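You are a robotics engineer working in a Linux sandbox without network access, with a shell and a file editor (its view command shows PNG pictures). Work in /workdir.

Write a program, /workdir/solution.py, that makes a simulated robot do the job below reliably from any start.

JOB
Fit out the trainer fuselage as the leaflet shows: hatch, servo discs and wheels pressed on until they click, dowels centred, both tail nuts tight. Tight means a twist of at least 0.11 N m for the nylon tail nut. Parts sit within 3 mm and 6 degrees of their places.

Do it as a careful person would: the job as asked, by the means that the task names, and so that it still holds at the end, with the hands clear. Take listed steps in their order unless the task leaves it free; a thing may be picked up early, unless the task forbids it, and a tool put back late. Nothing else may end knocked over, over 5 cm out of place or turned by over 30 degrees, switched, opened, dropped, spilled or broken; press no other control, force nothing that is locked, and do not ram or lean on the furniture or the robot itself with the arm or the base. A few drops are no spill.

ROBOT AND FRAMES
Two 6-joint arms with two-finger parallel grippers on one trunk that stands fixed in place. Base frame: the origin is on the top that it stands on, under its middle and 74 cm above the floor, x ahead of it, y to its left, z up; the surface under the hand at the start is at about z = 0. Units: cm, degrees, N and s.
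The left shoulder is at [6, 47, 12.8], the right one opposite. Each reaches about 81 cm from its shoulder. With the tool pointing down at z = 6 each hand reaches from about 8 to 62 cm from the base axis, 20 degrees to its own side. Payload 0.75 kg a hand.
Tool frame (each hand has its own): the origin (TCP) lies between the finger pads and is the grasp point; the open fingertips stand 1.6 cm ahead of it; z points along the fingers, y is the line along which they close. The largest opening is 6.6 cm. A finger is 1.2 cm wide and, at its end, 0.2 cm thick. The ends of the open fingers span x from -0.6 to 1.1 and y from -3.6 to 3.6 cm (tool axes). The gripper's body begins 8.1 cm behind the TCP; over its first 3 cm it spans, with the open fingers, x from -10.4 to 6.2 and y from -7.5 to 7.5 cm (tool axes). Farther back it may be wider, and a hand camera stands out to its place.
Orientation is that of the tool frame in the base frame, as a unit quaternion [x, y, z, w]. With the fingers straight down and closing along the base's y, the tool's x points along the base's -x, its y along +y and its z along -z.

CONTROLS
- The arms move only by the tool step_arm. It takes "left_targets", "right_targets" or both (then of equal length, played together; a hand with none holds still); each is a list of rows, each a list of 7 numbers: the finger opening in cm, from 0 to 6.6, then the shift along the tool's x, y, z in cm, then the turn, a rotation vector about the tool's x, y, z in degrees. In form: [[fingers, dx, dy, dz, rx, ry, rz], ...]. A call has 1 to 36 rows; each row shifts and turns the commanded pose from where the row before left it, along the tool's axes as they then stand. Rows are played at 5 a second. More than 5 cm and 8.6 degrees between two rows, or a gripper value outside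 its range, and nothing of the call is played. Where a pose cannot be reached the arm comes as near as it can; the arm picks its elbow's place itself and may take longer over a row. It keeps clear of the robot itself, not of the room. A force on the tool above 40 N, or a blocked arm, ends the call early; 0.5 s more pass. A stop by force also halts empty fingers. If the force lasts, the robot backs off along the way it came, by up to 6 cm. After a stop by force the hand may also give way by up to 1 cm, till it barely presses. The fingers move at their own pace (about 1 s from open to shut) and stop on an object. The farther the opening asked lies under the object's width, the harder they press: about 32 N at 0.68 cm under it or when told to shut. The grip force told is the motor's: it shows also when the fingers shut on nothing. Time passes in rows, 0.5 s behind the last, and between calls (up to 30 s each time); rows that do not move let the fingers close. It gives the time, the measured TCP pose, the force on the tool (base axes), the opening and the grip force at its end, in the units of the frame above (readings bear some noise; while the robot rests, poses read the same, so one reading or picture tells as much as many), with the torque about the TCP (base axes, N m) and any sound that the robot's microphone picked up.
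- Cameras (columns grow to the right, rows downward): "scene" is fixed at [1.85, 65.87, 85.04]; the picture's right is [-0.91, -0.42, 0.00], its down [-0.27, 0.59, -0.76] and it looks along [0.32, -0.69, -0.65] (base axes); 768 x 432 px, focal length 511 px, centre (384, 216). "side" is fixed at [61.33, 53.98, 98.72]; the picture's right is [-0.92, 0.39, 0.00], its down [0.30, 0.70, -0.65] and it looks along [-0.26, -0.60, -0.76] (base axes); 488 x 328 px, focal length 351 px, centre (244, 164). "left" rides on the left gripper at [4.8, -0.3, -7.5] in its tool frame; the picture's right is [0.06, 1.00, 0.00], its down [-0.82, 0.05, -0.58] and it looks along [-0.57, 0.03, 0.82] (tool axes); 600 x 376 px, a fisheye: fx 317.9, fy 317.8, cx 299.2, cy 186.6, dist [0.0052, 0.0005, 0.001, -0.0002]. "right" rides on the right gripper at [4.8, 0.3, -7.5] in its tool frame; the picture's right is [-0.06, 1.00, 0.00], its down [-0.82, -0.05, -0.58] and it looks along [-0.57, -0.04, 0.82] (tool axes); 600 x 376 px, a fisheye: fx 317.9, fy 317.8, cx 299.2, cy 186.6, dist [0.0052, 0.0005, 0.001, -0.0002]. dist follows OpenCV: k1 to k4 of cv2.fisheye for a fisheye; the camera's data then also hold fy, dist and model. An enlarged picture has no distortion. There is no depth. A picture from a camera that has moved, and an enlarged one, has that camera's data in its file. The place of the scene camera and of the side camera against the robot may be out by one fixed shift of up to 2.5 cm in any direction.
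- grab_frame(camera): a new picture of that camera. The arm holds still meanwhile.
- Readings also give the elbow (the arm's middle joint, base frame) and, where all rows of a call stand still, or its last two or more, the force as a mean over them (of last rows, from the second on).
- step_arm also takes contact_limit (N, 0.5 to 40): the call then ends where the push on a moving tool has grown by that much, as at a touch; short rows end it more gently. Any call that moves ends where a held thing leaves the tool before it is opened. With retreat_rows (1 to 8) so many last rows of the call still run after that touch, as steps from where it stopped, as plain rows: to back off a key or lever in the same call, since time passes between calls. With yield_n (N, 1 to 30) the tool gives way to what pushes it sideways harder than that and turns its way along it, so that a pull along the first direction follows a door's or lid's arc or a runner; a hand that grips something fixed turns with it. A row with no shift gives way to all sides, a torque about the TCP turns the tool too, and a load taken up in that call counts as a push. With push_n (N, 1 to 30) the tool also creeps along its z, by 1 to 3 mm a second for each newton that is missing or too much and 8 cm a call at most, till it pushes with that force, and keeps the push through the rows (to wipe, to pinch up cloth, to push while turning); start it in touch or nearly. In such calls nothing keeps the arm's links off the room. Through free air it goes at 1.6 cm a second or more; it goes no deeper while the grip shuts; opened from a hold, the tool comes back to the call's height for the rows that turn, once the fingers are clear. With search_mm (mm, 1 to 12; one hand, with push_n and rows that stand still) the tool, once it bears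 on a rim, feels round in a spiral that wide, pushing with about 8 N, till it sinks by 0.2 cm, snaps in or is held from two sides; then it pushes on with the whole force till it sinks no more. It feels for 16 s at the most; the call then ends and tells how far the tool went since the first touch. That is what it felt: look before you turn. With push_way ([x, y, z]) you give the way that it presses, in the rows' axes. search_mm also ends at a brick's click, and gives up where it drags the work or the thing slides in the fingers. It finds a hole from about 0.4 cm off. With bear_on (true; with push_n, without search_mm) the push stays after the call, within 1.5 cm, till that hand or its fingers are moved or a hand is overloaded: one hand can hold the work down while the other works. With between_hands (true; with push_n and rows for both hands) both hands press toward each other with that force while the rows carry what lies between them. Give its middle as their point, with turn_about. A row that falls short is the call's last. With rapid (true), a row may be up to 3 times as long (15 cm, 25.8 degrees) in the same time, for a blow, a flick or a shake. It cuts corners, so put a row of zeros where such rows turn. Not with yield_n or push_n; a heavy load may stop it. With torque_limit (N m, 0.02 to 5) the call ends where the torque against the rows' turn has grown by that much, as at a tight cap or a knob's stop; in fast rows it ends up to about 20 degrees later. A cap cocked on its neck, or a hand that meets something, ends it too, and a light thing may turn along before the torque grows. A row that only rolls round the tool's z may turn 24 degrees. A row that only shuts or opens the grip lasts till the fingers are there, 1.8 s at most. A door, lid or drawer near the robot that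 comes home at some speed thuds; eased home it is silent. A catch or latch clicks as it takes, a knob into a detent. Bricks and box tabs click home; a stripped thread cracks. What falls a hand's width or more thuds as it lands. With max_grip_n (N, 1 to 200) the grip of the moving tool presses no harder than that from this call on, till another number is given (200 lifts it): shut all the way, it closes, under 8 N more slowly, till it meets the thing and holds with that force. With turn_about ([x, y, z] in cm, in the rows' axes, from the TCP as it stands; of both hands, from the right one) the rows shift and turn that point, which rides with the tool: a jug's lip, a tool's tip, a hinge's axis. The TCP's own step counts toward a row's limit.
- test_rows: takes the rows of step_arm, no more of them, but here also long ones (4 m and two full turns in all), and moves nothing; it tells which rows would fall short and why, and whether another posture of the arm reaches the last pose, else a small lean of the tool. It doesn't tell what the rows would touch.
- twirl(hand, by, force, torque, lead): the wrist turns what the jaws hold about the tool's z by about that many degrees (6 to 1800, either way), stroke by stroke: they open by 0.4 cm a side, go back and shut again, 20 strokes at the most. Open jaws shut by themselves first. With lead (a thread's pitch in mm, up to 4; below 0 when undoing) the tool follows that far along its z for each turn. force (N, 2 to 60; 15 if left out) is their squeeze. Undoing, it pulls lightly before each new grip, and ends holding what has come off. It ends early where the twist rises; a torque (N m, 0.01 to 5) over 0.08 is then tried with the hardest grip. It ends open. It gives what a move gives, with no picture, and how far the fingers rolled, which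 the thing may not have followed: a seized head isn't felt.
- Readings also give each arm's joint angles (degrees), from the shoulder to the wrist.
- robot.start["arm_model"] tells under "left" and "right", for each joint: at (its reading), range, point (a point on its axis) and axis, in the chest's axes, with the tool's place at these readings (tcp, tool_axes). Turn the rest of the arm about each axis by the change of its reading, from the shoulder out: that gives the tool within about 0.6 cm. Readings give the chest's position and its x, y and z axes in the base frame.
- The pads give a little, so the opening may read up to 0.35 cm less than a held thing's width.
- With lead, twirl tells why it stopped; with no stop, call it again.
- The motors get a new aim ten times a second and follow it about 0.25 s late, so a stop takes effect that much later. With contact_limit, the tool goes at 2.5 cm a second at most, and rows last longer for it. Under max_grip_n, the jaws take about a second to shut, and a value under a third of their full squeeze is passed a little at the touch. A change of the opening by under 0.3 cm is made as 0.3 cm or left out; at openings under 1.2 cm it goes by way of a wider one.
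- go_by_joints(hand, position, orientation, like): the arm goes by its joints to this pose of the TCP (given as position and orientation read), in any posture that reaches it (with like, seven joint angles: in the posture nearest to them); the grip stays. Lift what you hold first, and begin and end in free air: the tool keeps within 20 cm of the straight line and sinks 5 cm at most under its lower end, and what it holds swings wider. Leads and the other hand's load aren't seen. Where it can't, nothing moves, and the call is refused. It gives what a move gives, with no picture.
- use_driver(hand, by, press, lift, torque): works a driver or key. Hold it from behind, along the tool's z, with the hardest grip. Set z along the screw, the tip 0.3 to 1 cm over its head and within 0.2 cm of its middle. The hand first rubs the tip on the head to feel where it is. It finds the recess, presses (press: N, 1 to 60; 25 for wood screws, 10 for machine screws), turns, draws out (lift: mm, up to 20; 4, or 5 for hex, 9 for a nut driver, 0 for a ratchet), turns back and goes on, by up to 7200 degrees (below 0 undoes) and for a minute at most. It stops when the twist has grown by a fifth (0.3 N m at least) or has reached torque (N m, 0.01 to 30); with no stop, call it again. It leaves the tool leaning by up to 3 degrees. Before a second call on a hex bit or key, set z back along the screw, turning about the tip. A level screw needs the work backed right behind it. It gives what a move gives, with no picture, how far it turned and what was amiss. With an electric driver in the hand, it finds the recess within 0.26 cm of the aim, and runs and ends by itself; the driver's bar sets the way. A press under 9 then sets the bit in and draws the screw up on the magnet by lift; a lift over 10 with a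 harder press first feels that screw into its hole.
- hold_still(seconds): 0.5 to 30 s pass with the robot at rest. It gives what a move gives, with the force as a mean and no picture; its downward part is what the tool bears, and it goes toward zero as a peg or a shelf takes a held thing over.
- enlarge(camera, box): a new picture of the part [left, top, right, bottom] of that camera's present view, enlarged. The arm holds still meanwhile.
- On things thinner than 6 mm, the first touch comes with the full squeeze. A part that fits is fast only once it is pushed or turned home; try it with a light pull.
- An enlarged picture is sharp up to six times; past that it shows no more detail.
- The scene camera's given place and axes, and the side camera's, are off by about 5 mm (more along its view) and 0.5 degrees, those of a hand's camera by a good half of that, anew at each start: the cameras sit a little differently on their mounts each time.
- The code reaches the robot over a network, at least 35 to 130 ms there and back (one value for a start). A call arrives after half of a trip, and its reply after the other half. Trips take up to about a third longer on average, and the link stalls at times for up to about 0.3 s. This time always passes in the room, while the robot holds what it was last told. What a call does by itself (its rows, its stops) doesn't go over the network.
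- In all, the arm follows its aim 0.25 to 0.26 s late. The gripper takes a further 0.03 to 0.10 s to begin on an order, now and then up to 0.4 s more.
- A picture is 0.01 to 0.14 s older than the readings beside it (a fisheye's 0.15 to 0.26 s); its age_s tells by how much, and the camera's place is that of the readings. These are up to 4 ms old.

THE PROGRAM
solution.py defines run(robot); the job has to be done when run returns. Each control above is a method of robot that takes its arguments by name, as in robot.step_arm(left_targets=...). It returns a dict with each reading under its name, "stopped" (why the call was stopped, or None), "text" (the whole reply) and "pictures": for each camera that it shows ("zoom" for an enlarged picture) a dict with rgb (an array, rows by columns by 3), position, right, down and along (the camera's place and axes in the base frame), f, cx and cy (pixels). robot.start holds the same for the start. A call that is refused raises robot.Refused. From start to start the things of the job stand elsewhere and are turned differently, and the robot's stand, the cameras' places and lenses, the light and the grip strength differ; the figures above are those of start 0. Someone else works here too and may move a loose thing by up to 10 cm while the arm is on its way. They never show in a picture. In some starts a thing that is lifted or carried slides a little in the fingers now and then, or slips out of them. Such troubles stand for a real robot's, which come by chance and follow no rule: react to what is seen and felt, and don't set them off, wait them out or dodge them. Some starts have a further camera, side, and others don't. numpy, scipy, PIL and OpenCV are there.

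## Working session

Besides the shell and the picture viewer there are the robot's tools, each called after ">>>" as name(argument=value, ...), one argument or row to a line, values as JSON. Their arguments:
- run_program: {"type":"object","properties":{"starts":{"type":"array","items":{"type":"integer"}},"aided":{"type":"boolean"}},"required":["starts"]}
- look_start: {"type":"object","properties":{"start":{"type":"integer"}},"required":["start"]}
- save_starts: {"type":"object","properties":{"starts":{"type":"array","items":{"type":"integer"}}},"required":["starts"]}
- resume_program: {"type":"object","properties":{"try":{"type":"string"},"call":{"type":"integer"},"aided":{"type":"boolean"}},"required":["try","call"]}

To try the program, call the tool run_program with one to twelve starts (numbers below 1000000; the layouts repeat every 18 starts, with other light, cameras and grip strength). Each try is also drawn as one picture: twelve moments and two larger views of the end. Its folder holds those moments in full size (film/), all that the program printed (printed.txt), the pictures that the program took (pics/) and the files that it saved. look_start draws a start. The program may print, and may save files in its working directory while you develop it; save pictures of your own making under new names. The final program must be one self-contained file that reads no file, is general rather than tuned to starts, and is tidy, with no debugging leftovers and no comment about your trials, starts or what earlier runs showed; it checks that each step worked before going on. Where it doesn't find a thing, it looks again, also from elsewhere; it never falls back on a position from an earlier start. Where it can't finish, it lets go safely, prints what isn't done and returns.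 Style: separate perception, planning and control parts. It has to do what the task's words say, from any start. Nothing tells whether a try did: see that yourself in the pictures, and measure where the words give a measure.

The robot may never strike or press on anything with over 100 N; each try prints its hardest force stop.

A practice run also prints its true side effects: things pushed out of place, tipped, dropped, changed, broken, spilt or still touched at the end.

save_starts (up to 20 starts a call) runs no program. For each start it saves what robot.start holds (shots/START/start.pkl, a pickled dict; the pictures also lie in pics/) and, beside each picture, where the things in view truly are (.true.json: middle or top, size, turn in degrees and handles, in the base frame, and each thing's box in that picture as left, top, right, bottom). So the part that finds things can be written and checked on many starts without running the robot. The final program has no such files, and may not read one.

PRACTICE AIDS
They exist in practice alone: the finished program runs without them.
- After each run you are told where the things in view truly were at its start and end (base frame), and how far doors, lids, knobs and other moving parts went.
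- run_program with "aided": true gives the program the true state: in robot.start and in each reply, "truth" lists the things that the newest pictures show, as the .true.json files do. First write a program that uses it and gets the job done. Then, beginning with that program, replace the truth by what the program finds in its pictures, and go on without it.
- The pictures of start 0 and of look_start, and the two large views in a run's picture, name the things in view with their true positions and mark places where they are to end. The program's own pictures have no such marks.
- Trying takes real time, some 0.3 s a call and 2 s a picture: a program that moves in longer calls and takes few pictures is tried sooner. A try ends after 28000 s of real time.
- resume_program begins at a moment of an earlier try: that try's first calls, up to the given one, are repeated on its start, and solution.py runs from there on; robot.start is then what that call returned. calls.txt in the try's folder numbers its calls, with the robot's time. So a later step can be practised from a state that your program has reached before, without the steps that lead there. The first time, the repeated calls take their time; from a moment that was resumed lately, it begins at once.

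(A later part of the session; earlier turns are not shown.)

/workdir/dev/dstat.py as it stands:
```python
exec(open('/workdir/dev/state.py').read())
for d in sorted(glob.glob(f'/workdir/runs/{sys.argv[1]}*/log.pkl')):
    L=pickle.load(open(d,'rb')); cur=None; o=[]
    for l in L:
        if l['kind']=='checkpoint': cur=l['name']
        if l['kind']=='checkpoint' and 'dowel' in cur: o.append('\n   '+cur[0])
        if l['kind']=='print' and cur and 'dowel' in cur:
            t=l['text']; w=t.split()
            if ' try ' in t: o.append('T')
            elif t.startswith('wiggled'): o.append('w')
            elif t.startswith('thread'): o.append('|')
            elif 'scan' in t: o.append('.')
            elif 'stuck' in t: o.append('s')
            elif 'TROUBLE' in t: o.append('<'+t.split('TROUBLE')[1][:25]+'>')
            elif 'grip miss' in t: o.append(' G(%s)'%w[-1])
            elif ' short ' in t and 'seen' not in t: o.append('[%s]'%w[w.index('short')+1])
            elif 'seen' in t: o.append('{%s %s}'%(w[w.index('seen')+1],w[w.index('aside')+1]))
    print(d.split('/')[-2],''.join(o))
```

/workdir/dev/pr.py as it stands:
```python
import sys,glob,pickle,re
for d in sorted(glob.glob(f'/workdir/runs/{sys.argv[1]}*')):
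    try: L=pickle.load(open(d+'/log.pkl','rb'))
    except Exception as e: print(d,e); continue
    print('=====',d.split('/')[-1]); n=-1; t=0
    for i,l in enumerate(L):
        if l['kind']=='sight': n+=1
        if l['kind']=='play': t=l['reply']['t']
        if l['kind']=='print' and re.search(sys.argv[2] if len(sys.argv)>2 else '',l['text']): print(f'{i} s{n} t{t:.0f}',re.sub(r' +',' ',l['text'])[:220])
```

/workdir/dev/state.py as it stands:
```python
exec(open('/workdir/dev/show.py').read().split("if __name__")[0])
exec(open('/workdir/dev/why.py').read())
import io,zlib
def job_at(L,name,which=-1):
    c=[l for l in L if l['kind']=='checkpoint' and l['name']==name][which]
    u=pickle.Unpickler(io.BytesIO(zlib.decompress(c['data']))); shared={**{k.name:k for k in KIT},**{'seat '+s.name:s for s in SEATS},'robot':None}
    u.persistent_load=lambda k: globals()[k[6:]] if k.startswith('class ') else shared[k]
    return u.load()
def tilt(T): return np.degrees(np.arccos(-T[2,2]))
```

```bash
cd /workdir && ls && ls runs 2>/dev/null | tail -5; wc -l src/*.py; cat build.sh; python dev/dstat.py 033 2>&1 | tail -40
```

```text
__pycache__
body.py
build.sh
dev
devlib.py
montage.py
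pics
runs
shots
solution.py
src
start0
v
033_start19
033_start20
033_start24
033_start25
033_start27
   116 src/10_geometry.py
    58 src/15_arm.py
   108 src/20_solids.py
    68 src/30_shapes.py
    84 src/32_parts.py
   218 src/40_fit.py
   175 src/42_detect.py
    95 src/44_calibration.py
   179 src/46_scene.py
    69 src/50_room.py
   162 src/52_grips.py
   290 src/54_plan.py
   190 src/60_hand.py
   263 src/65_insert.py
   346 src/70_job.py
  2421 total
#!/bin/sh
# usage: build.sh [dev files...]
cd /workdir && cat src/*.py "$@" > solution.py && python -m py_compile solution.py && wc -l solution.py
033_start19 
   f G(26.0)T||[0.05]{0.52 -0.1}
   r G(26.0)T|||[-0.04]{0.56 0.03}
033_start20 
   f G(31.7)T|[0.01]{0.56 -0.09}
   r G(31.7)T||||[0.05]{0.5 -0.07}
033_start24 
   f G(29.9)Tw|[0.11]{0.56 -0.02}
   r G(30.2)T||[0.07]{0.63 -0.13}
033_start25 
   f G(24.6)T|[0.03]{0.53 0.05}
   r G(25.3)T||[0.0]{0.62 0.06}
033_start27 
   f G(33.0)T|[-0.06]{0.53 -0.05}
   r G(33.4)T||||[0.0]{0.57 0.04}
```

```bash
cd /workdir && cat src/65_insert.py
```

```text
# ======================================================================================================
# CONTROL: putting a part in
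# ======================================================================================================
class Insertion:
    """Brings the load of a hand home. Distances are reckoned back from the part's place, against the seat's way."""
    NUDGE = 4

    def __init__(self, job, hand, plan):
        self.job, self.hand, self.plan, self.seat, self.way = job, hand, plan, plan.seat, plan.seat.way
        self.offset, self.clear, hand.sounds = np.eye(4), plan.seat.clear, ""

    def tool(self, before):
        return self.offset @ self.seat.before(before) @ self.plan.seated @ inverse(self.hand.hold)

    @property
    def point(self):
        return self.hand.hold[:3, 3]

    @property
    def tips(self):
        return apply(self.hand.hold @ inverse(self.plan.seated) @ self.seat.pose, self.seat.gate.points)

    @property
    def short(self):
        return -self.hand.miss(self.tool(0), self.point) @ self.way

    def wiggle(self, goal, point, force):
        self.hand.wiggle(goal, point, self.way, force, self.NUDGE)

    def take_bearings(self, measure_hold=True):
        sight = self.job.check_hold(self.hand, measure_hold)
        sight.fix_on_fuselage(self.job.scene.solids(self.hand.load))
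        if self.hand.unseen > 2 and self.seat in SEATS:
            raise Trouble("it is not in the hand as it was")
        return sight

    def carry_out(self):
        if not self.seat.holds(self.hand.tool @ self.hand.hold):
            self.come_near()
            self.enter()
        self.drive_home()
        self.hand.release()
        self.hand.set_fingers(self.plan.grip.loose)
        self.leave()

    def drive_home(self):
        hand, seat = self.hand, self.seat
        if seat.depth > 0.6:
            self.advance(seat.short)
        print(seat.name, "short", self.short, hand.sounds)  # DBG
        for _ in range(2):
            if seat.clicks and not hand.clicked() and self.short < 0.75:
                self.press(self.point)
        if seat.clicks and not hand.clicked() and self.short > 0.45:
            raise Trouble("it sticks")

    def come_near(self):
        self.job.move(self.hand, self.tool(self.clear))
        self.take_bearings()

    def leave(self):
        self.job.back_off(self.hand, approach_distance(self.seat.kind, self.plan.grip))

    def draw_out(self):
        self.hand.trace([self.seat.before(self.clear - self.short) @ self.hand.tool])

    def misses(self):
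        """How far the part's leading points are from where they meet the gate."""
        return self.hand.miss(self.tool(self.seat.depth), self.tips)

    def creep(self, before, trust=0.5):
        """A step of the approach to the gate."""
        self.hand.creep_along(lambda back: self.tool(self.seat.depth + back), before, trust, self.clear - self.seat.depth)

    def enter(self):
        """Finds the way through the gate, aiming a little differently each time that it fails."""
        hand, seat, aims = self.hand, self.seat, Aims(self.seat)
        for attempt in range(8):
            self.offset = aims.best()
            for _ in range(3):
                for before, trust in ((1.6, 0), (1.1, 1), (0.65, 0.7)):
                    self.creep(before, trust)
                self.take_bearings()
                self.creep(0.25)
                if np.linalg.norm(np.cross(self.misses().mean(0), self.way)) < 0.8 * seat.gate.capture:
                    break
            self.offset = globals().get("MISAIM", lambda s, a: np.eye(4))(seat, attempt) @ self.offset  # DBG
            self.creep(-0.15)
            tried = hand.tool @ hand.hold @ inverse(seat.before(seat.depth) @ self.plan.seated)
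            print(seat.name, "try", attempt, "miss", self.misses().mean(0))  # DBG
            if self.slide_in() if seat.depth > 0.6 else not seat.clicks or self.snap_on(self.tips.mean(0), 0.4 + 0.04 * attempt):
                return
            aims.rule_out(tried)
        raise Trouble("it does not go in")

    def slide_in(self):
        """Pushes on gently, with a wiggle if need be; tells whether the part itself, not just the hand, has gone in."""
        self.creep(-0.55)
        for last in (False, True):
            if min(self.misses() @ self.way) > 0.3:
                self.take_bearings()
            if min(self.misses() @ self.way) > 0.3:
                return True
            if not last:
                self.wiggle(self.tool(self.short), self.tips.mean(0), 5)
                self.creep(-0.7)
                print("wiggled", self.misses().mean(0))  # DBG
        return False

    def snap_on(self, tip, most):
        """Feels a shallow part into its seat, and presses it only if it has sunk to less than `most` short."""
        hand, entered = self.hand, self.seat.depth - 0.15
        self.wiggle(self.tool(entered), tip, 4)
        print("light", hand.miss(self.tool(0), tip), hand.sounds)  # DBG
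        if self.short > entered + 0.05:
            hand.rub(self.tool(self.short - 0.05), tip, self.way, 3, 0.26)
            self.wiggle(self.tool(entered), tip, 4)
            print("rubbed", hand.miss(self.tool(0), tip), hand.sounds)  # DBG
        if self.short < most:
            self.press(tip)
        if self.short < -0.3 and not hand.clicked():
            raise Trouble("it found nothing to hold it")
        return hand.clicked()

    def press(self, point):
        """Pushes harder and harder till a click is heard, and lets up again."""
        short = self.short
        for share in (0.45, 0.72, 1):
            try:
                if not self.hand.clicked():
                    short = min(short, self.short + 0.1)
                    self.wiggle(self.tool(short), point, share * self.seat.clicks)
                    print("press", share, self.hand.miss(self.tool(0), point), self.hand.reply[self.hand.side + "_force"], self.hand.sounds)  # DBG
            except Stopped:
                print("press stopped", share, self.hand.reply["stopped"], self.hand.miss(self.tool(0), point), self.hand.sounds)  # DBG
                break
        self.hand.push(self.tool(short), point, np.outer([4, 0, 0], self.way))

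    def advance(self, end):
        """Goes on in short strokes for as long as the load follows; tells whether it got to the end."""
        for _ in range(8):
            now = self.short
            if now < end + 0.15:
                break
            goal = max(now - 1.5, end - 0.05)
            self.hand.stroke(self.tool(now), self.tool(goal))
            if self.short > goal + 0.3:
                self.wiggle(self.tool(self.short), self.point, 5)
                print("stuck", now, goal, self.short)  # DBG
            if self.short > now - 0.1:
                break
        return self.short < end + 0.3


class Threading(Insertion):
    """Pushes a dowel through the holes in both walls. It tips easily between the fingers, so its far end is watched."""
    FAR_WALL = DOWEL_HALF_LENGTH - 3.6

    def take_bearings(self):
        hand, outside = self.hand, self.short > self.seat.depth
        sight = super().take_bearings(outside)
        if outside:
            seen = sight.dowel_tip(hand.tool @ hand.hold @ inverse(self.plan.seated) @ self.seat.pose)
            print("tip", seen - apply(hand.tool, self.tips[0]))  # DBG
            hand.hold = swing(PADS[:3, 3], self.tips[0], apply(inverse(hand.tool), seen)) @ hand.hold

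    def slide_in(self):
        return super().slide_in() and self.advance(self.seat.depth - 1.5)

    def line_up(self, before):
        """Swings the aim about the near hole by as much as a picture shows the tip to be off the line to the far one."""
        hand, due, near_hole = self.hand, self.seat.before(before) @ self.seat.pose, apply(self.seat.pose, (0, 3.8, 0))
        was, others, sight = hand.tool, self.job.scene.solids(hand.load), self.job.look(hand, CLOSE)
        sight.fix_on_fuselage(others + placed(DOWEL.solids, due))
        seen = sight.measure(Thing(DOWEL, due), doubt(0.03, [1.5, 0.01, 1.5], pose(near_hole)), others)
        off = np.clip(sight.dowel_tip(seen.pose) - apply(due, DOWEL_TIP), -0.5, 0.5)
        print("thread", before, self.short, "off", off)  # DBG
        self.offset = swing(near_hole, apply(due, DOWEL_TIP) + 0.8 * off, apply(due, DOWEL_TIP)) @ hand.tool @ inverse(was) @ self.offset

    def thread(self):
        """Pecks at the far wall till the tip goes through."""
        hand, wall = self.hand, self.FAR_WALL
        if not self.advance(wall + 1.1):
            raise Trouble("it sticks in the near hole")
        for attempt in range(12):
            self.line_up(wall if attempt else self.short)
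            hand.stroke(hand.tool, self.tool(wall + 1.2))
            hand.stroke(self.tool(wall + 1.2), self.tool(wall - 0.65), 0.3)
            if self.short < wall - 0.33 and self.advance(wall - 1.1):
                return
        raise Trouble("it does not find the far hole")

    def drive_home(self):
        if self.short > self.FAR_WALL - 0.6:
            self.thread()
        self.advance(0)
        for _ in range(4):
            if 0.06 < abs(self.short) < 1:
                self.hand.creep(self.tool(-0.5 * self.short), np.sign(self.short) * self.way, 0)
        print(self.seat.name, "short", self.short)  # DBG


class Mounting(Insertion):
    """Slides a wheel onto its axle. The wheel can swivel between the fingers, so the hand turns about the mouth of
    its hub, as it goes, to wherever there is room."""
    NUDGE = 0

    def __init__(self, job, hand, plan):
        super().__init__(job, hand, plan)
        self.room, self.leans = job.planner.room(hand.load), {}
        self.lay_course()

    @property
    def mouth(self):
        return self.tips[0]

    def poise(self, tool, like, spread=2):
        return self.job.planner.poise(self.room, self.hand.side, tool, self.mouth, self.hand.opening + 0.15, like, spread)

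    def lay_course(self):
        """Finds the turn of the hand at some places along the axle's line, and the best of them to come down at."""
        tool, merits, self.course_hold = self.plan.put() @ spin("y", 6), {}, self.hand.hold
        for before in (0, 0.5, 1, 1.6, 2.5, 3.8, 5.2):
            tool = self.poise(super().tool(before), tool, 2 if before else 6)
            margin = self.job.planner.margin(self.room, self.hand.side, tool, self.hand.opening + 0.15)
            footing = self.room.gap(moved_balls(self.seat.before(before) @ self.seat.pose, SKINS[WHEEL]), 0.1)
            self.leans[before] = turn_vector(inverse(self.plan.put()) @ tool)
            merits[before] = min(margin, 0.4) + footing - 0.02 * abs(before - 3.6)
            print("lean", before, np.degrees(turn_vector(inverse(self.plan.put()) @ tool)), margin, footing)  # DBG
        self.clear = max((2.5, 3.8, 5.2), key=merits.get)

    def take_bearings(self):
        super().take_bearings()
        if angle_between(self.hand.hold, self.course_hold) > 4 and self.short > self.seat.depth:
            self.lay_course()

    def tool(self, before):
        """At first the mouth is kept on the axle's line; once the axle squares the wheel up, its middle is."""
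        leaning = [np.interp(before, list(self.leans), angles) for angles in np.transpose(list(self.leans.values()))]
        turn = self.plan.put()[:3, :3] @ turn_matrix(leaning)
        anchor = self.point + np.clip((before - self.seat.depth + 1) / 0.7, 0, 1) * (self.mouth - self.point)
        return pose(apply(super().tool(before), anchor) - turn @ anchor, turn)

    def upward(self, tool):
        """Poses that lead from this one up into the open."""
        poses = [tool]
        for _ in range(3):
            poses.append(self.poise(shift(z=1.2) @ poses[-1], poses[-1], 1))
        return poses

    def come_near(self):
        self.job.move(self.hand, self.upward(self.tool(self.clear))[-1])
        self.take_bearings()
        self.hand.trace(self.upward(self.tool(self.clear))[::-1])
        print("down", self.hand.miss(self.tool(self.clear), self.mouth), self.hand.reply[self.hand.side + "_force"])  # DBG

    def leave(self):
        self.hand.trace(self.upward(self.hand.tool))

    def draw_out(self):
        self.hand.trace([self.tool(before) for before in self.leans if self.short < before < self.clear] + self.upward(self.tool(self.clear)))
```

```bash
cd /workdir && cat src/70_job.py
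```

```text
# ======================================================================================================
# THE JOB
# ======================================================================================================
WIDE, CLOSE = [95, 0, 505, 10], [100, 0, 500, 200]
FUSELAGE_VIEWS = [("right", (-25, 2, 10)), ("right", (-50, 0, 10)), ("left", (-6, 2, 10))]
TABLE_VIEWS = [(14, -9), (15, 12), (14, 27), (-6, 22), (-26, 22), (-46, 21), (-65, 14), (-66, -2)]
APPROACH = ((1.5, 0), (0.8, 1), (0.2, 0.7))
NUT_TORQUE = 0.16


class Job:
    def __init__(self, robot):
        self.robot, self.calibration, self.scene = robot, Calibration(robot.start), Scene()
        self.planner = Planner(self.calibration, self.scene)
        self.hands = {side: Hand(robot, self.calibration, side) for side in SIDES}

    # ---- moving and looking
    def go(self, hand, joints, opening=None):
        hand.fingers = hand.fingers if opening is None else opening
        balls = hand.balls() if opening is None else np.vstack([hand.balls(), hand.balls(opening)])
        hand.travel(self.planner.route(hand.side, hand.joints, joints, balls, hand.load))

    def park(self, hand):
        if np.abs(hand.joints - PARKED[hand.side]).max() > 5:
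            self.go(hand, PARKED[hand.side])

    def move(self, hand, tool, opening=None):
        """Takes a tool to a pose, after sending the other arm home."""
        self.park(next(other for other in self.hands.values() if other is not hand))
        joints = self.calibration.joints(hand.side, tool)
        if np.isnan(joints).any():
            raise OutOfReach
        self.go(hand, joints, opening)

    def look(self, hand, box):
        return Sight(self.calibration, hand.side, hand.picture(box), hand.opening)

    def look_at(self, point, sides=SIDES, distance=38):
        side, tool = self.planner.view(np.array(point, float), distance, sides)
        self.move(self.hands[side], tool, MAX_OPENING)
        return self.look(self.hands[side], WIDE)

    # ---- finding things
    def find_fuselage(self):
        """Roughly from the fixed camera, then closely from each hand, which also shows where the hands truly are."""
        picture, known = Picture(self.robot.start["pictures"]["scene"]), False
        colouring = Colouring(picture, inverse(self.calibration.fuselage) @ picture.camera)
        self.calibration.move_fuselage(notice_fuselage(colouring, (24, 15, 20)))
        for side, point in FUSELAGE_VIEWS:
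            for ahead, distance in ((0, 34), (5, 40), (-5, 40)):
                sight = self.look_at(np.add(point, (ahead, 0, 0)), [side], distance)
                sight.fix_on_fingers()
                if not known:
                    self.calibration.move_fuselage(notice_fuselage(sight.colouring(), (9 + 2 * abs(ahead), 6 + abs(ahead), 4), sight.hand()))
                if sight.fix_on_fuselage():
                    known = True
                    break
            else:
                raise Trouble("the fuselage was not found")

    def views(self, places, sides=lambda x: SIDES):
        """Pictures of those of these places on the table that a hand's camera can get over."""
        for x, y in places:
            with contextlib.suppress(Trouble):
                sight = self.look_at((x, y, 0), sides(x))
                sight.fix_on_fuselage(self.scene.solids())
                yield sight

    def survey(self):
        self.find_fuselage()
        sights = list(self.views(TABLE_VIEWS, lambda x: ["left" if x > -15 else "right"]))
        self.scene.adopt([thing for sight in sights for thing in sight.candidates(KIT, as_laid_out=True)])

    def update_from(self, sight):
        """Forgets the loose things that a picture should show and doesn't, and takes in the missing ones that it shows."""
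        for thing in list(self.scene.loose):
            if sight.shows(thing) and sight.measure(thing, thing.leeway(0.2, 2), self.scene.solids(thing)).quality < 0.5:
                self.scene.loose.remove(thing)
        self.scene.adopt(sight.candidates([kind for kind in KIT if self.scene.missing(kind)]))

    def search(self, kind, last):
        """Looks for a missing thing: first where it was last, then farther and farther from there."""
        for sight in self.views([last, *sorted(TABLE_VIEWS, key=lambda view: np.linalg.norm(view - last))]):
            self.update_from(sight)
            if not self.scene.missing(kind):
                return

    def locate(self, hand, thing, leeway=0.4):
        """Measures from close by where a thing lies."""
        seen = self.look(hand, CLOSE).pin_down(thing, thing.leeway(leeway, 4), self.scene.solids(thing))
        if seen.quality < 0.52:
            raise Trouble("it is not where it was")
        thing.pose = seen.pose

    def examine(self, sight, plan):
        """Measures how a part sits in its seat."""
        thing, seat = plan.thing, plan.seat
        leeway = doubt(0.2, 2.5, pose(thing.centre))
        if seat in HOLES:
            thing.pose = seat.before(seat.shortfall(thing.pose)[0]) @ plan.seated
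            leeway = doubt(0.03 + 0.35 * np.abs(seat.way), 0.4, pose(thing.centre))
        sight.fix_on_fuselage(self.scene.solids())
        seen = sight.pin_down(thing, leeway, self.scene.solids(thing))
        print(seat.name, "seen", seen.quality, "short, aside", *seat.shortfall(seen.pose), "angle", angle_between(seen.pose, plan.seated))  # DBG
        if seen.quality < (0.38 if seat in HOLES else 0.45):
            raise Trouble("it is not where it was put")
        thing.pose = seen.pose

    # ---- picking up
    def take(self, hand, plan):
        thing, grip = plan.thing, plan.grip
        back = approach_distance(thing.kind, grip)
        self.move(hand, plan.pick(back), grip.open)
        thing.pose = plan.lying
        if plan.seat.holds(plan.lying):
            self.examine(self.look(hand, CLOSE), plan)
        else:
            self.locate(hand, thing)
        plan.lying = thing.pose
        way = plan.pick()[:3, 2]
        for before, trust in APPROACH:
            hand.creep(plan.pick(max(back - 2.2, 0.7)), way, before, trust)
        if back > 4:
            hand.stroke(plan.pick(back - 2), plan.pick(1.2), 0.7)
        hand.creep(plan.pick(0.6), way, 0.05, 0.6)
        hand.creep(plan.pick(), way, 0)
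        hand.grasp(thing, grip)
        print(thing.kind.name, "grip miss", hand.miss(plan.pick(), (0.3, 0, 1.6)), "width", hand.opening - grip.width, "tilt", 180 - lean(hand.tool), hand.side, hand.reply[hand.side + "_finger_force"])  # DBG

    def check_hold(self, hand, measure=True):
        """Takes a picture and measures in it how the load sits in the fingers."""
        sight = self.look(hand, CLOSE)
        if measure:
            held = sight.find_held(hand.load.kind, hand.hold, self.scene.solids(hand.load))
            print("held", held.quality, np.r_[(d := pose_twist(inverse(PADS) @ held.pose @ inverse(hand.hold) @ PADS))[:3], np.degrees(d[3:])])  # DBG
            hand.hold = held.pose if held.quality > 0.45 else hand.hold
            hand.unseen = hand.unseen + 1 if held.quality < 0.33 else 0
        sight.carried = placed(hand.load.kind.solids, hand.hold)
        return sight

    def make_room(self, thing, seat):
        """Swings the tailplane a step round on its stand, towards where the hand has room to grip it."""
        hand = self.hands["right"]
        self.move(hand, shift(z=3) @ self.planner.nudge(thing, seat)[0], 3)
        self.locate(hand, thing)
        start, goal, due = self.planner.nudge(thing, seat)
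        self.move(hand, shift(z=3) @ start, 0)
        for before, trust in (*APPROACH, (0, 0.5)):
            hand.creep(start, -UP, before, trust)
        print("nudging", thing.pose[:3, 3], heading(thing.pose), start[:3, 3], start[:3, 2], hand.miss(start, (0.3, 0, 1.6)))  # DBG
        hand.stroke(start, goal, 0.3)
        hand.stroke(goal, blend(goal, start, 0.3))
        thing.pose = due
        hand.trace([shift(z=4) @ hand.tool], 1)
        hand.set_fingers(3)
        self.locate(hand, thing, 0.7)
        print("dragged to", thing.pose[:3, 3], heading(thing.pose), "due", due[:3, 3], heading(due))  # DBG

    # ---- putting in
    def insertion(self, hand, plan):
        return (Mounting if plan.seat in AXLES else Threading if plan.seat in HOLES else Insertion)(self, hand, plan)

    def back_off(self, hand, distance):
        hand.trace(self.planner.withdrawal(hand.side, hand.tool, hand.balls(), distance), 1)

    def let_go(self, hand):
        """Opens fingers that are shut or hold something, and draws them back."""
        if hand.load:
            hand.release()
        if hand.fingers == 0:
            with contextlib.suppress(Trouble):
                hand.set_fingers(hand.opening + 1.3)
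                self.back_off(hand, 4)

    def inspect(self, hand, plan):
        """Whether the part that was just let go is seen to sit in its place; if it doesn't show, it is looked at from above."""
        seat = plan.seat
        for distance in (0, 22, 30):
            with contextlib.suppress(Trouble):
                self.examine(self.look_at(plan.thing.centre, SIDES, distance) if distance else self.look(hand, CLOSE), plan)
                short, aside = seat.shortfall(plan.thing.pose)
                if seat.clicks:
                    return hand.clicked() and np.hypot(short, aside) < 0.6
                return aside < 0.3 and abs(short - seat.short) < seat.play
        raise Trouble("it is not where it was put")

    def put_back(self, hand, plan):
        """Draws the load out of its seat and lays it where it came from."""
        short, aside = plan.seat.shortfall(hand.tool @ hand.hold)
        if -1 < short < plan.seat.clear + 0.3 and aside < 1.5:
            with contextlib.suppress(Trouble):
                self.insertion(hand, plan).draw_out()
        spot = Seat.spot(plan.thing.kind, plan.lying)
        for _ in range(2):
            with contextlib.suppress(Trouble):
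                if hand.load:
                    Insertion(self, hand, Plan(0, plan.side, plan.grip, plan.thing, plan.lying, spot, spot.pose)).carry_out()

    # ---- tightening
    def wind(self, hand, tools, entry):
        """Turns a nut stroke by stroke through these tool poses; tells whether it stopped the hand three times running."""
        self.move(hand, tools[entry] @ shift(z=-2.5), NUT_OPENING)
        self.look(hand, CLOSE).fix_on_fuselage(self.scene.solids())
        for before, trust in (*APPROACH, (0, 0.5)):
            hand.creep(tools[entry], tools[entry][:3, 2], before, trust)
        marks, stops = np.linspace(0, len(tools) - 1, int(len(tools) / 1.5) + 2), 0
        path = np.array([np.interp(marks, np.arange(len(tools)), joint) for joint in self.calibration.joints(hand.side, tools).T]).T
        reached = lambda: np.linalg.norm(path - hand.joints, axis=1).argmin()
        print("swing", len(tools), entry, tools[0][:3, 2], tools[-1][:3, 2])  # DBG
        for stroke in range(800 // (len(tools) - 3)):
            hand.follow(path[max(reached(), 1)::-1], NUT_OPENING)
            if stroke and not stops:
                hand.bias = np.clip(hand.bias + 0.5 * (hand.joints - path[0]), -1.5, 1.5)
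            miss = hand.miss(tools[0], (0.3, 0, 1.2)) @ tools[0][:3, :3]  # DBG
            try:
                hand.follow(path, 0, torque_limit=NUT_TORQUE)
                stops = 0
            except Stopped:
                stops += 1
            print("stroke", stroke, miss, reached(), "of", len(path), hand.opening, -hand.reply[hand.side + "_moment"][2], (hand.reply["stopped"] or "")[:60], hand.sounds)  # DBG
            if hand.opening < 1:
                raise Trouble("the fingers missed it")
            if stops > 2:
                return True
        return False

    def is_down(self, hand, nut, seat):
        sight = self.look(hand, CLOSE)
        sight.fix_on_fuselage(self.scene.solids())
        seen = sight.measure(nut, doubt([0.02, 0.02, 0.3], 0.3, pose(nut.centre)), self.scene.solids(nut))
        print(seat.name, "strokes done, seen", seen.quality, seen.pose[:3, 3] - seat.pose[:3, 3])  # DBG
        return seen.quality > 0.4 and seat.shortfall(seen.pose)[0] < 0.4

    def tighten(self, nut, seat):
        """Winds a nut on till it is tight and seen to be down, with another stroke after each that fails."""
        for side, tools, entry in itertools.islice(self.planner.swings(nut, seat), 4):
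            hand = self.hands[side]
            try:
                tight = self.wind(hand, tools, entry)
                hand.set_fingers(NUT_OPENING)
                self.back_off(hand, 3)
                if tight and self.is_down(hand, nut, seat):
                    return
            except Trouble as trouble:
                print(seat.name, "TROUBLE", trouble)  # DBG
                self.let_go(hand)
        raise Trouble("it did not come tight")

    # ---- the steps
    def next_plan(self, seat):
        """The next move that brings a part nearer to this seat."""
        if self.scene.missing(seat.kind):
            self.search(seat.kind, seat.pose[:2, 3] + (0, 15))
        things = [thing for thing in self.scene.loose if thing.kind is seat.kind]
        if not things:
            raise Trouble("it was not found")
        covered = [thing for thing in self.planner.covered(seat) if thing.kind is NUT] if seat.kind is TAILPLANE else []
        plan = covered and self.planner.relay(covered[0], SEATS[15])
        return plan or self.planner.choose([thing for thing in things if seat.holds(thing.pose)] or things, seat)

    def carry_out(self, plan):
        hand = self.hands[plan.side]
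        hand.sounds = ""
        self.take(hand, plan)
        if not plan.seat.holds(plan.lying):
            self.scene.traces.append(Thing(plan.thing.kind, plan.lying))
            hand.trace(self.planner.lift(hand.side, hand.tool, hand.balls(), plan.thing), 0.9)
            self.check_hold(hand)
        self.insertion(hand, plan).carry_out()
        return self.inspect(hand, plan)

    def find_again(self, thing):
        if thing in self.scene.loose:
            self.scene.loose.remove(thing)
        self.search(thing.kind, thing.centre[:2])

    def recover(self, plan):
        """Frees the hand after a trouble, and finds the part again; tells whether it is in its place after all."""
        hand, thing = self.hands[plan.side], plan.thing
        self.planner.setbacks.append((plan.side, plan.put() if hand.load else plan.pick()))
        if hand.load and not plan.seat.holds(plan.lying) and not hand.clicked():
            self.put_back(hand, plan)
        self.let_go(hand)
        if plan.seat.holds(thing.pose):
            with contextlib.suppress(Trouble):
                return self.inspect(hand, plan)
        self.find_again(thing)
        return False

    def free_tailplane(self, seat):
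        thing = next(thing for thing in self.scene.loose if thing.kind is TAILPLANE)
        try:
            self.make_room(thing, seat)
        except Trouble as trouble:
            print(seat.name, "TROUBLE", trouble)  # DBG
            self.let_go(self.hands["right"])
            self.find_again(thing)

    def fit_part(self, seat):
        """Fits a part in its seat, in a limited number of moves."""
        for _ in range(12):
            plan = self.next_plan(seat)
            if plan is None and seat.kind is TAILPLANE:
                self.free_tailplane(seat)
                continue
            if plan is None:
                raise Trouble("no grip reaches both the part and its place")
            try:
                placed_well = self.carry_out(plan)
            except Trouble as trouble:
                print(seat.name, "TROUBLE", trouble, "at", plan.thing.centre, "from", apply(plan.lying, plan.thing.kind.centre))  # DBG
                placed_well = self.recover(plan)
            if placed_well and plan.seat is seat:
                plan.thing.pose = plan.seated
                self.scene.loose.remove(plan.thing)
                self.scene.fitted.append(plan.thing)
                return plan.thing
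            if plan.seat is seat:  # DBG
                print(seat.name, "NOT SEATED")  # DBG
        raise Trouble("it would not go into its place")

    def do_step(self, seat):
        thing = self.fit_part(seat)
        if seat.kind is NUT:
            self.tighten(thing, seat)

    def clear_hands(self):
        for hand in self.hands.values():
            self.let_go(hand)
            with contextlib.suppress(Trouble):
                self.park(hand)


def run(robot):
    job, left_to_do = Job(robot), list(SEATS)
    try:
        job.survey()
        for seat in SEATS:
            job.do_step(seat)
            left_to_do.remove(seat)
        print("Done: all parts are fitted and both tail nuts are tight.")
    except Trouble as trouble:
        print(f"Stopped at the {left_to_do[0].name}: {trouble}. Not done: {', '.join(seat.name for seat in left_to_do)}.")
    job.clear_hands()
```

```bash
cd /workdir && for d in runs/033_start19 runs/033_start24; do echo $d; cut -c1-170 $d/printed.txt | tail -50; done
```

```text
runs/033_start19
front dowel done at 42.3 135.8
rear dowel done at 42.3 182.1
real 386 cpu 65
runs/033_start24
front dowel done at 145.6 95.9
rear dowel done at 151.7 200.9
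real 494 cpu 70
```

```bash
cd /workdir && python dev/pr.py 033 'dowel seen|dowel short|dowel grip' | cut -c1-170; cat src/40_fit.py | sed -n 1,218p
```

```text
===== 033_start19
60 s11 t102 dowel grip miss [-0.23 0.02 -0.28] width -0.14 tilt 19.61 right 26.0
119 s18 t132 front dowel short 0.05
129 s19 t136 front dowel seen 0.52 short, aside -0.1 0.03 angle 0.44
150 s20 t145 dowel grip miss [ 0.02 -0.01 -0.14] width -0.14 tilt 19.81 right 26.0
207 s27 t178 rear dowel short -0.04
217 s28 t182 rear dowel seen 0.56 short, aside 0.03 0.02 angle 0.28
===== 033_start20
61 s11 t106 dowel grip miss [ 0.05 -0.12 -0.07] width -0.16 tilt 19.94 left 31.7
112 s17 t133 front dowel short 0.01
122 s18 t136 front dowel seen 0.56 short, aside -0.09 0.05 angle 0.38
144 s19 t155 dowel grip miss [-0.01 -0.06 -0.09] width -0.16 tilt 9.59 right 31.7
215 s28 t198 rear dowel short 0.05
225 s29 t200 rear dowel seen 0.5 short, aside -0.07 0.03 angle 0.29
===== 033_start24
61 s11 t107 dowel grip miss [ 0.09 -0.07 -0.09] width -0.14 tilt 19.71 left 29.9
124 s17 t139 front dowel short 0.11
134 s18 t146 front dowel seen 0.56 short, aside -0.02 0.02 angle 0.38
156 s19 t164 dowel grip miss [-0.02 -0.01 -0.08] width -0.14 tilt 9.92 right 30.2
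213 s25 t195 rear dowel short 0.07
223 s26 t201 rear dowel seen 0.63 short, aside -0.13 0.04 angle 0.61
===== 033_start25
60 s11 t99 dowel grip miss [-0.05 -0.06 -0.06] width -0.13 tilt 19.56 right 24.6
121 s18 t129 front dowel short 0.03
131 s19 t133 front dowel seen 0.53 short, aside 0.05 0.03 angle 0.43
152 s20 t142 dowel grip miss [-0. -0.05 -0.01] width -0.13 tilt 19.63 right 25.3
202 s26 t173 rear dowel short 0.0
212 s27 t176 rear dowel seen 0.62 short, aside 0.06 0.03 angle 0.46
===== 033_start27
60 s11 t101 dowel grip miss [ 0.11 -0.07 0.02] width -0.14 tilt 20.0 right 33.0
107 s16 t125 front dowel short -0.06
117 s17 t130 front dowel seen 0.53 short, aside -0.05 0.01 angle 0.46
138 s18 t141 dowel grip miss [ 0.11 -0.17 0.06] width -0.14 tilt 20.29 right 33.4
198 s26 t177 rear dowel short 0.0
208 s27 t180 rear dowel seen 0.57 short, aside 0.04 0.02 angle 0.31

# ======================================================================================================
# PERCEPTION: fitting the outline of a shape to pictures
# ======================================================================================================
class Picture:
    """A distortion-free picture with its lens data and the camera's pose as it is read."""

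    def __init__(self, data):
        self.rgb, self.f, self.centre = data["rgb"], float(data["f"]), np.array([data["cx"], data["cy"]]) - 0.5
        self.size = np.array(self.rgb.shape[1::-1])
        axes = Rotation.from_matrix(np.array([data["right"], data["down"], data["along"]]).T).as_matrix()
        self.camera = pose(data["position"], axes)
        self.levels = {}

    def project(self, points):
        return points[..., :2] / np.maximum(points[..., 2:], 1e-3) * self.f + self.centre

    def rays(self, pixels):
        return np.concatenate([(pixels - self.centre) / self.f, np.ones(pixels.shape[:-1] + (1,))], axis=-1)

    def contains(self, pixels, margin=0):
        return np.all((pixels >= margin) & (pixels <= self.size - 1 - margin), axis=-1)

    def read(self, pixels, blur):
        """Colours at these pixels (rows x columns x 2) of the picture blurred by that much."""
        if blur not in self.levels:
            self.levels[blur] = cv2.GaussianBlur(self.rgb.astype(np.float32), (0, 0), blur)
        return cv2.remap(self.levels[blur], pixels.astype(np.float32), None, cv2.INTER_LINEAR, borderMode=cv2.BORDER_REPLICATE)


def tone(log_colours):
    """Log colours as brightness and two hue values, the hue weighted as the more dependable."""
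    return log_colours @ np.array([[0.33, 0.9, 0.5], [0.34, -0.9, 0.5], [0.33, 0.0, -1.0]], np.float32)


class Outline:
    """Points on the visible edges of solids (given in the camera's frame), with the change of colour due at each."""

    def __init__(self, picture, solids, count, scale=1.0):
        ends, source = [np.zeros((0, 2, 3))], [np.zeros((0, 3), int)]
        for index, solid in enumerate(solids):
            if solid.traced:
                facing = (solid.planes[:, 3] > 0)[solid.sides]
                pairs = solid.ends[(facing[:, 0] != facing[:, 1]) | (solid.sharp & facing[:, 0])]
                ends.append(solid.points[pairs])
                source.append(np.c_[np.full(len(pairs), index), pairs])
        ends, source = np.concatenate(ends), np.concatenate(source)
        low, high = self.clipped(picture, ends)
        along = ends[:, 1] - ends[:, 0]
        first, last = ends[:, 0] + low[:, None] * along, ends[:, 0] + high[:, None] * along
        chord = picture.project(last) - picture.project(first)
        length = np.linalg.norm(chord, axis=1) * (high > low)
        total = np.r_[0, np.cumsum(length)]
        marks = np.arange(1.0, total[-1], max(2.5 * scale, total[-1] / (3 * count)))
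        edge = np.searchsorted(total, marks) - 1
        share = (marks - total[edge]) / length[edge]
        share = share * first[edge, 2] / (share * first[edge, 2] + (1 - share) * last[edge, 2])
        share = low[edge] + share * (high - low)[edge]
        points = ends[edge, 0] + share[:, None] * along[edge]
        pixels, normals = picture.project(points), unit(chord[edge] @ [[0, 1], [-1, 0]])
        rays = picture.rays(np.concatenate([pixels, pixels + 1.2 * scale * normals, pixels - 1.2 * scale * normals]))
        depth, paint, face = (np.array(np.split(a, 3)) for a in cast(solids, rays))
        depth = np.minimum(depth, 1e3)
        gap = np.abs(np.sum(face[1] * (rays[2 * len(points):] * depth[2][:, None] - points), axis=1))
        crease = (np.sum(face[1] * face[2], axis=1) < 0.7) | (gap > 0.3)
        visible = (depth[0] > points[:, 2] - 0.04) & (depth[1:].min(0) > points[:, 2] - 0.5)
        keep = visible & ((paint[1] != paint[2]) | crease)
        change = tone(LOG_COLOURS[paint[1]] - LOG_COLOURS[paint[2]]) * [0.6, 1, 1]
        contrast = np.linalg.norm(change, axis=1)
        self.known = ((contrast > 0.12) & ~CHANGEABLE[paint[1]] & ~CHANGEABLE[paint[2]])[keep]
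        self.weight = np.where(self.known, np.clip(0.5 + contrast[keep], 0, 1), 0.45)
        self.change, self.source, self.share = unit(change)[keep], source[edge][keep], share[keep]
        self.picture, self.points, self.pixels, self.normals = picture, points[keep], pixels[keep], normals[keep]

    @staticmethod
    def clipped(picture, ends):
        """The stretch of each edge that lies in the picture."""
        (left, top, _), (right, bottom, _) = picture.rays(np.array([[3.0, 3.0], picture.size - 4.0]))
        inside = ends @ np.array([[1, 0, -left], [-1, 0, right], [0, 1, -top], [0, -1, bottom]]).T
        slope = inside[:, 1] - inside[:, 0]
        slope[slope == 0] = 1e-12
        crossing = -inside[:, 0] / slope
        return np.where(slope > 0, crossing, 0).max(1).clip(0, 1), np.where(slope < 0, crossing, 1).min(1).clip(0, 1)

    def gradient(self):
        """Pixels that each point moves across its edge, per centimetre along the camera's axes."""
        flat = self.normals * self.picture.f / self.points[:, 2:]
        return np.c_[flat, -np.sum(flat * self.points[:, :2], axis=1) / self.points[:, 2]]

    def jacobian(self):
        gradient = self.gradient()
        return np.c_[gradient, np.cross(self.points, gradient)]

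    def response(self, reach, scale):
        """How much the picture looks like the due edge at whole steps of `scale` pixels to either side."""
        steps = np.arange(-reach - 1, reach + 2) * scale
        pixels = self.pixels[:, None] + steps[:, None] * self.normals[:, None]
        tangent = (self.normals @ [[0, 1], [-1, 0]])[:, None] * scale
        colours = sum(self.picture.read(pixels + side * tangent, 0.7 * scale) for side in (-1, 0, 1)) / 3
        rise = tone((colours[:, 2:] - colours[:, :-2]) / (colours[:, 1:-1].mean(2, keepdims=True) + 20))
        plain = tone(colours[:, 2:] - colours[:, :-2])
        signed = np.einsum("ijk,ik->ij", rise, self.change)
        size = np.linalg.norm(rise, axis=2)
        strength = np.where(self.known[:, None], np.maximum(signed, 0.12 * size), size)
        sharpness = np.linalg.norm(plain, axis=2)
        return strength / (strength + 0.07) * self.picture.contains(pixels[:, 1:-1], 1), sharpness


class Evidence:
    """The edges found across an outline's points: for each point, the best few offsets and their scores."""

    def __init__(self, outline, reach, scale):
        score, sharpness = outline.response(reach, scale)
        middle, before, after = sharpness[:, 1:-1], sharpness[:, :-2], sharpness[:, 2:]
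        peaks = np.where((middle >= before) & (middle > after), score[:, 1:-1], 0)
        peaks = np.clip((peaks - 0.15) / 0.7, 0, 1)
        order = np.argsort(-peaks, axis=1)[:, :8]
        take = lambda values: np.take_along_axis(values, order, 1)
        vertex = 0.5 * (take(before) - take(after)) / np.minimum(take(before + after - 2 * middle), -1e-6)
        self.offsets = (order + 1 - reach + vertex.clip(-0.5, 0.5)) * scale
        self.scores = take(peaks)

    def match(self, predicted, width):
        """For each point the edge that goes best with the predicted offset, and how well."""
        merit = self.scores * np.exp(-0.5 * ((self.offsets - predicted[:, None]) / width[:, None]) ** 2)
        best, rows = merit.argmax(1), np.arange(len(merit))
        return self.offsets[rows, best], merit[rows, best]


class Fit:
    """A pose in the camera's frame, its covariance, and the share of the outline that the pictures bear out."""

    def __init__(self, found, covariance, quality=0.0, count=0, surprise=0.0):
        self.pose, self.covariance, self.quality, self.count, self.surprise = found, covariance, quality, count, surprise

    @property
    def support(self):
        return (self.quality - 0.45) * self.count

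    def improved(self, measure, variants):
        """Measures again from variants of the best pose so far, for as long as that explains more of the picture."""
        best = self
        for _ in range(4):
            rival = max(map(measure, variants(best.pose)), key=lambda found: found.support)
            if rival.support < max(best.support, 0) + 5:
                break
            best = rival
        return best


def search(design, evidence, weight, scale):
    """Promising starts, in units of the prior's deviations, from a grid over its most telling directions."""
    _, sizes, axes = np.linalg.svd(design, full_matrices=False)
    sizes = sizes / np.sqrt(len(design))
    step = 1.5 * scale
    while np.prod(2 * np.floor(2.8 * sizes / step) + 1) > 6000:
        step *= 1.15
    ticks = [np.arange(-n, n + 1) * step / max(size, 1e-9) for size in sizes for n in [int(2.8 * size / step)]]
    grid = np.array(list(itertools.product(*ticks))) @ axes
    grid = grid[np.sum(grid ** 2, axis=1) < 13]
    some = np.arange(0, len(design), 1 + len(design) // 300)
    reach = int(np.abs(evidence.offsets).max() / scale) + 3
    offsets = np.arange(-reach, reach + 1) * scale
    field = (evidence.scores[some, :, None] * np.exp(-0.5 * ((evidence.offsets[some, :, None] - offsets) / step) ** 2)).max(1)
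    cells = np.rint(grid @ design[some].T / scale).astype(int).clip(-reach, reach) + reach
    merit = field[np.arange(len(some)), cells] @ weight[some] / weight[some].sum() - 0.003 * np.sum(grid ** 2, axis=1)
    starts = []
    for index in np.argsort(-merit)[:200]:
        if len(starts) < 6 and all(np.sqrt(np.mean((design @ (grid[index] - s)) ** 2)) > 2 * step for s in starts):
            starts.append(grid[index])
    return starts, step


def settle(design, evidence, weight, start, prior_offset, widths, noise):
    """Robust least squares from a start; gives the step, its information matrix and each point's merit."""
    step = start
    for width in widths:
        offsets, merit = evidence.match(design @ step, width * np.ones(len(design)))
        share = weight * merit / noise ** 2
        information = design.T @ (design * share[:, None]) + np.eye(len(step))
        step = np.linalg.solve(information, design.T @ (share * offsets) - prior_offset)
    return step, information, evidence.match(design @ step, widths[-1] * np.ones(len(design)))[1]


def fit(pictures, solids, guess, covariance, others=(), count=450):
    """Fits solids to pictures taken from one place. `guess` is their pose in the camera's frame, `covariance` that of
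    a twist in that frame, and `others` are solids in that frame which may hide them or lie behind them."""
    values, vectors = np.linalg.eigh(covariance)
    root = vectors * np.sqrt(np.maximum(values, 1e-14))
    others = placed(others, np.eye(4), traced=False)
    found, state, left, result = guess, np.zeros(6), np.eye(6), Fit(guess, covariance)
    calm = 0
    for _ in range(9):
        scene = placed(solids, found) + others
        outlines = [o for o in (Outline(p, scene, count) for p in pictures) if len(o.points)]
        if sum(len(o.points) for o in outlines) < 15:
            return Fit(guess, covariance)
        design = np.vstack([o.jacobian() for o in outlines]) @ root
        motion = np.sqrt(np.mean(np.sum((design @ left) ** 2, axis=1)))
        scale = 1 if motion < 6 else 2 if motion < 20 else 3 if motion < 40 else 5
        reach = int(np.clip(3.2 * motion / scale + 4, 5, 60))
        parts = [Evidence(o, reach, scale) for o in outlines]
        evidence, weight = parts[0], np.concatenate([o.weight for o in outlines])
        evidence.offsets, evidence.scores = np.vstack([e.offsets for e in parts]), np.vstack([e.scores for e in parts])
        noise = 0.35 * scale * np.sqrt(max(1.0, len(design) / 40))
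        starts, width = search(design @ left, evidence, weight, scale) if motion > 2 else ([np.zeros(6)], 1.5)
        widths = np.geomspace(1.3 * width, 0.9 * scale, 7)
        trials = [settle(design, evidence, weight, left @ start, state, widths, noise) for start in starts]
        step, information, merit = max(trials, key=lambda t: t[2] @ weight / weight.sum() - 0.004 * np.sum((state + t[0]) ** 2))
        state = state + step
        found = twist_pose(root @ step) @ found
        moved = np.sqrt(np.mean((design @ step) ** 2))
        result = Fit(found, root @ np.linalg.inv(information) @ root.T, merit @ weight / weight.sum(), len(design), np.linalg.norm(state))
        calm = calm + 1 if scale == 1 and moved < 1.0 else 0
        if calm >= 2 or (calm and moved < 0.25):
            break
        left = left * min(0.6, max(0.3 * moved, 0.7 * scale) / max(motion, 1e-6))
    return result
```

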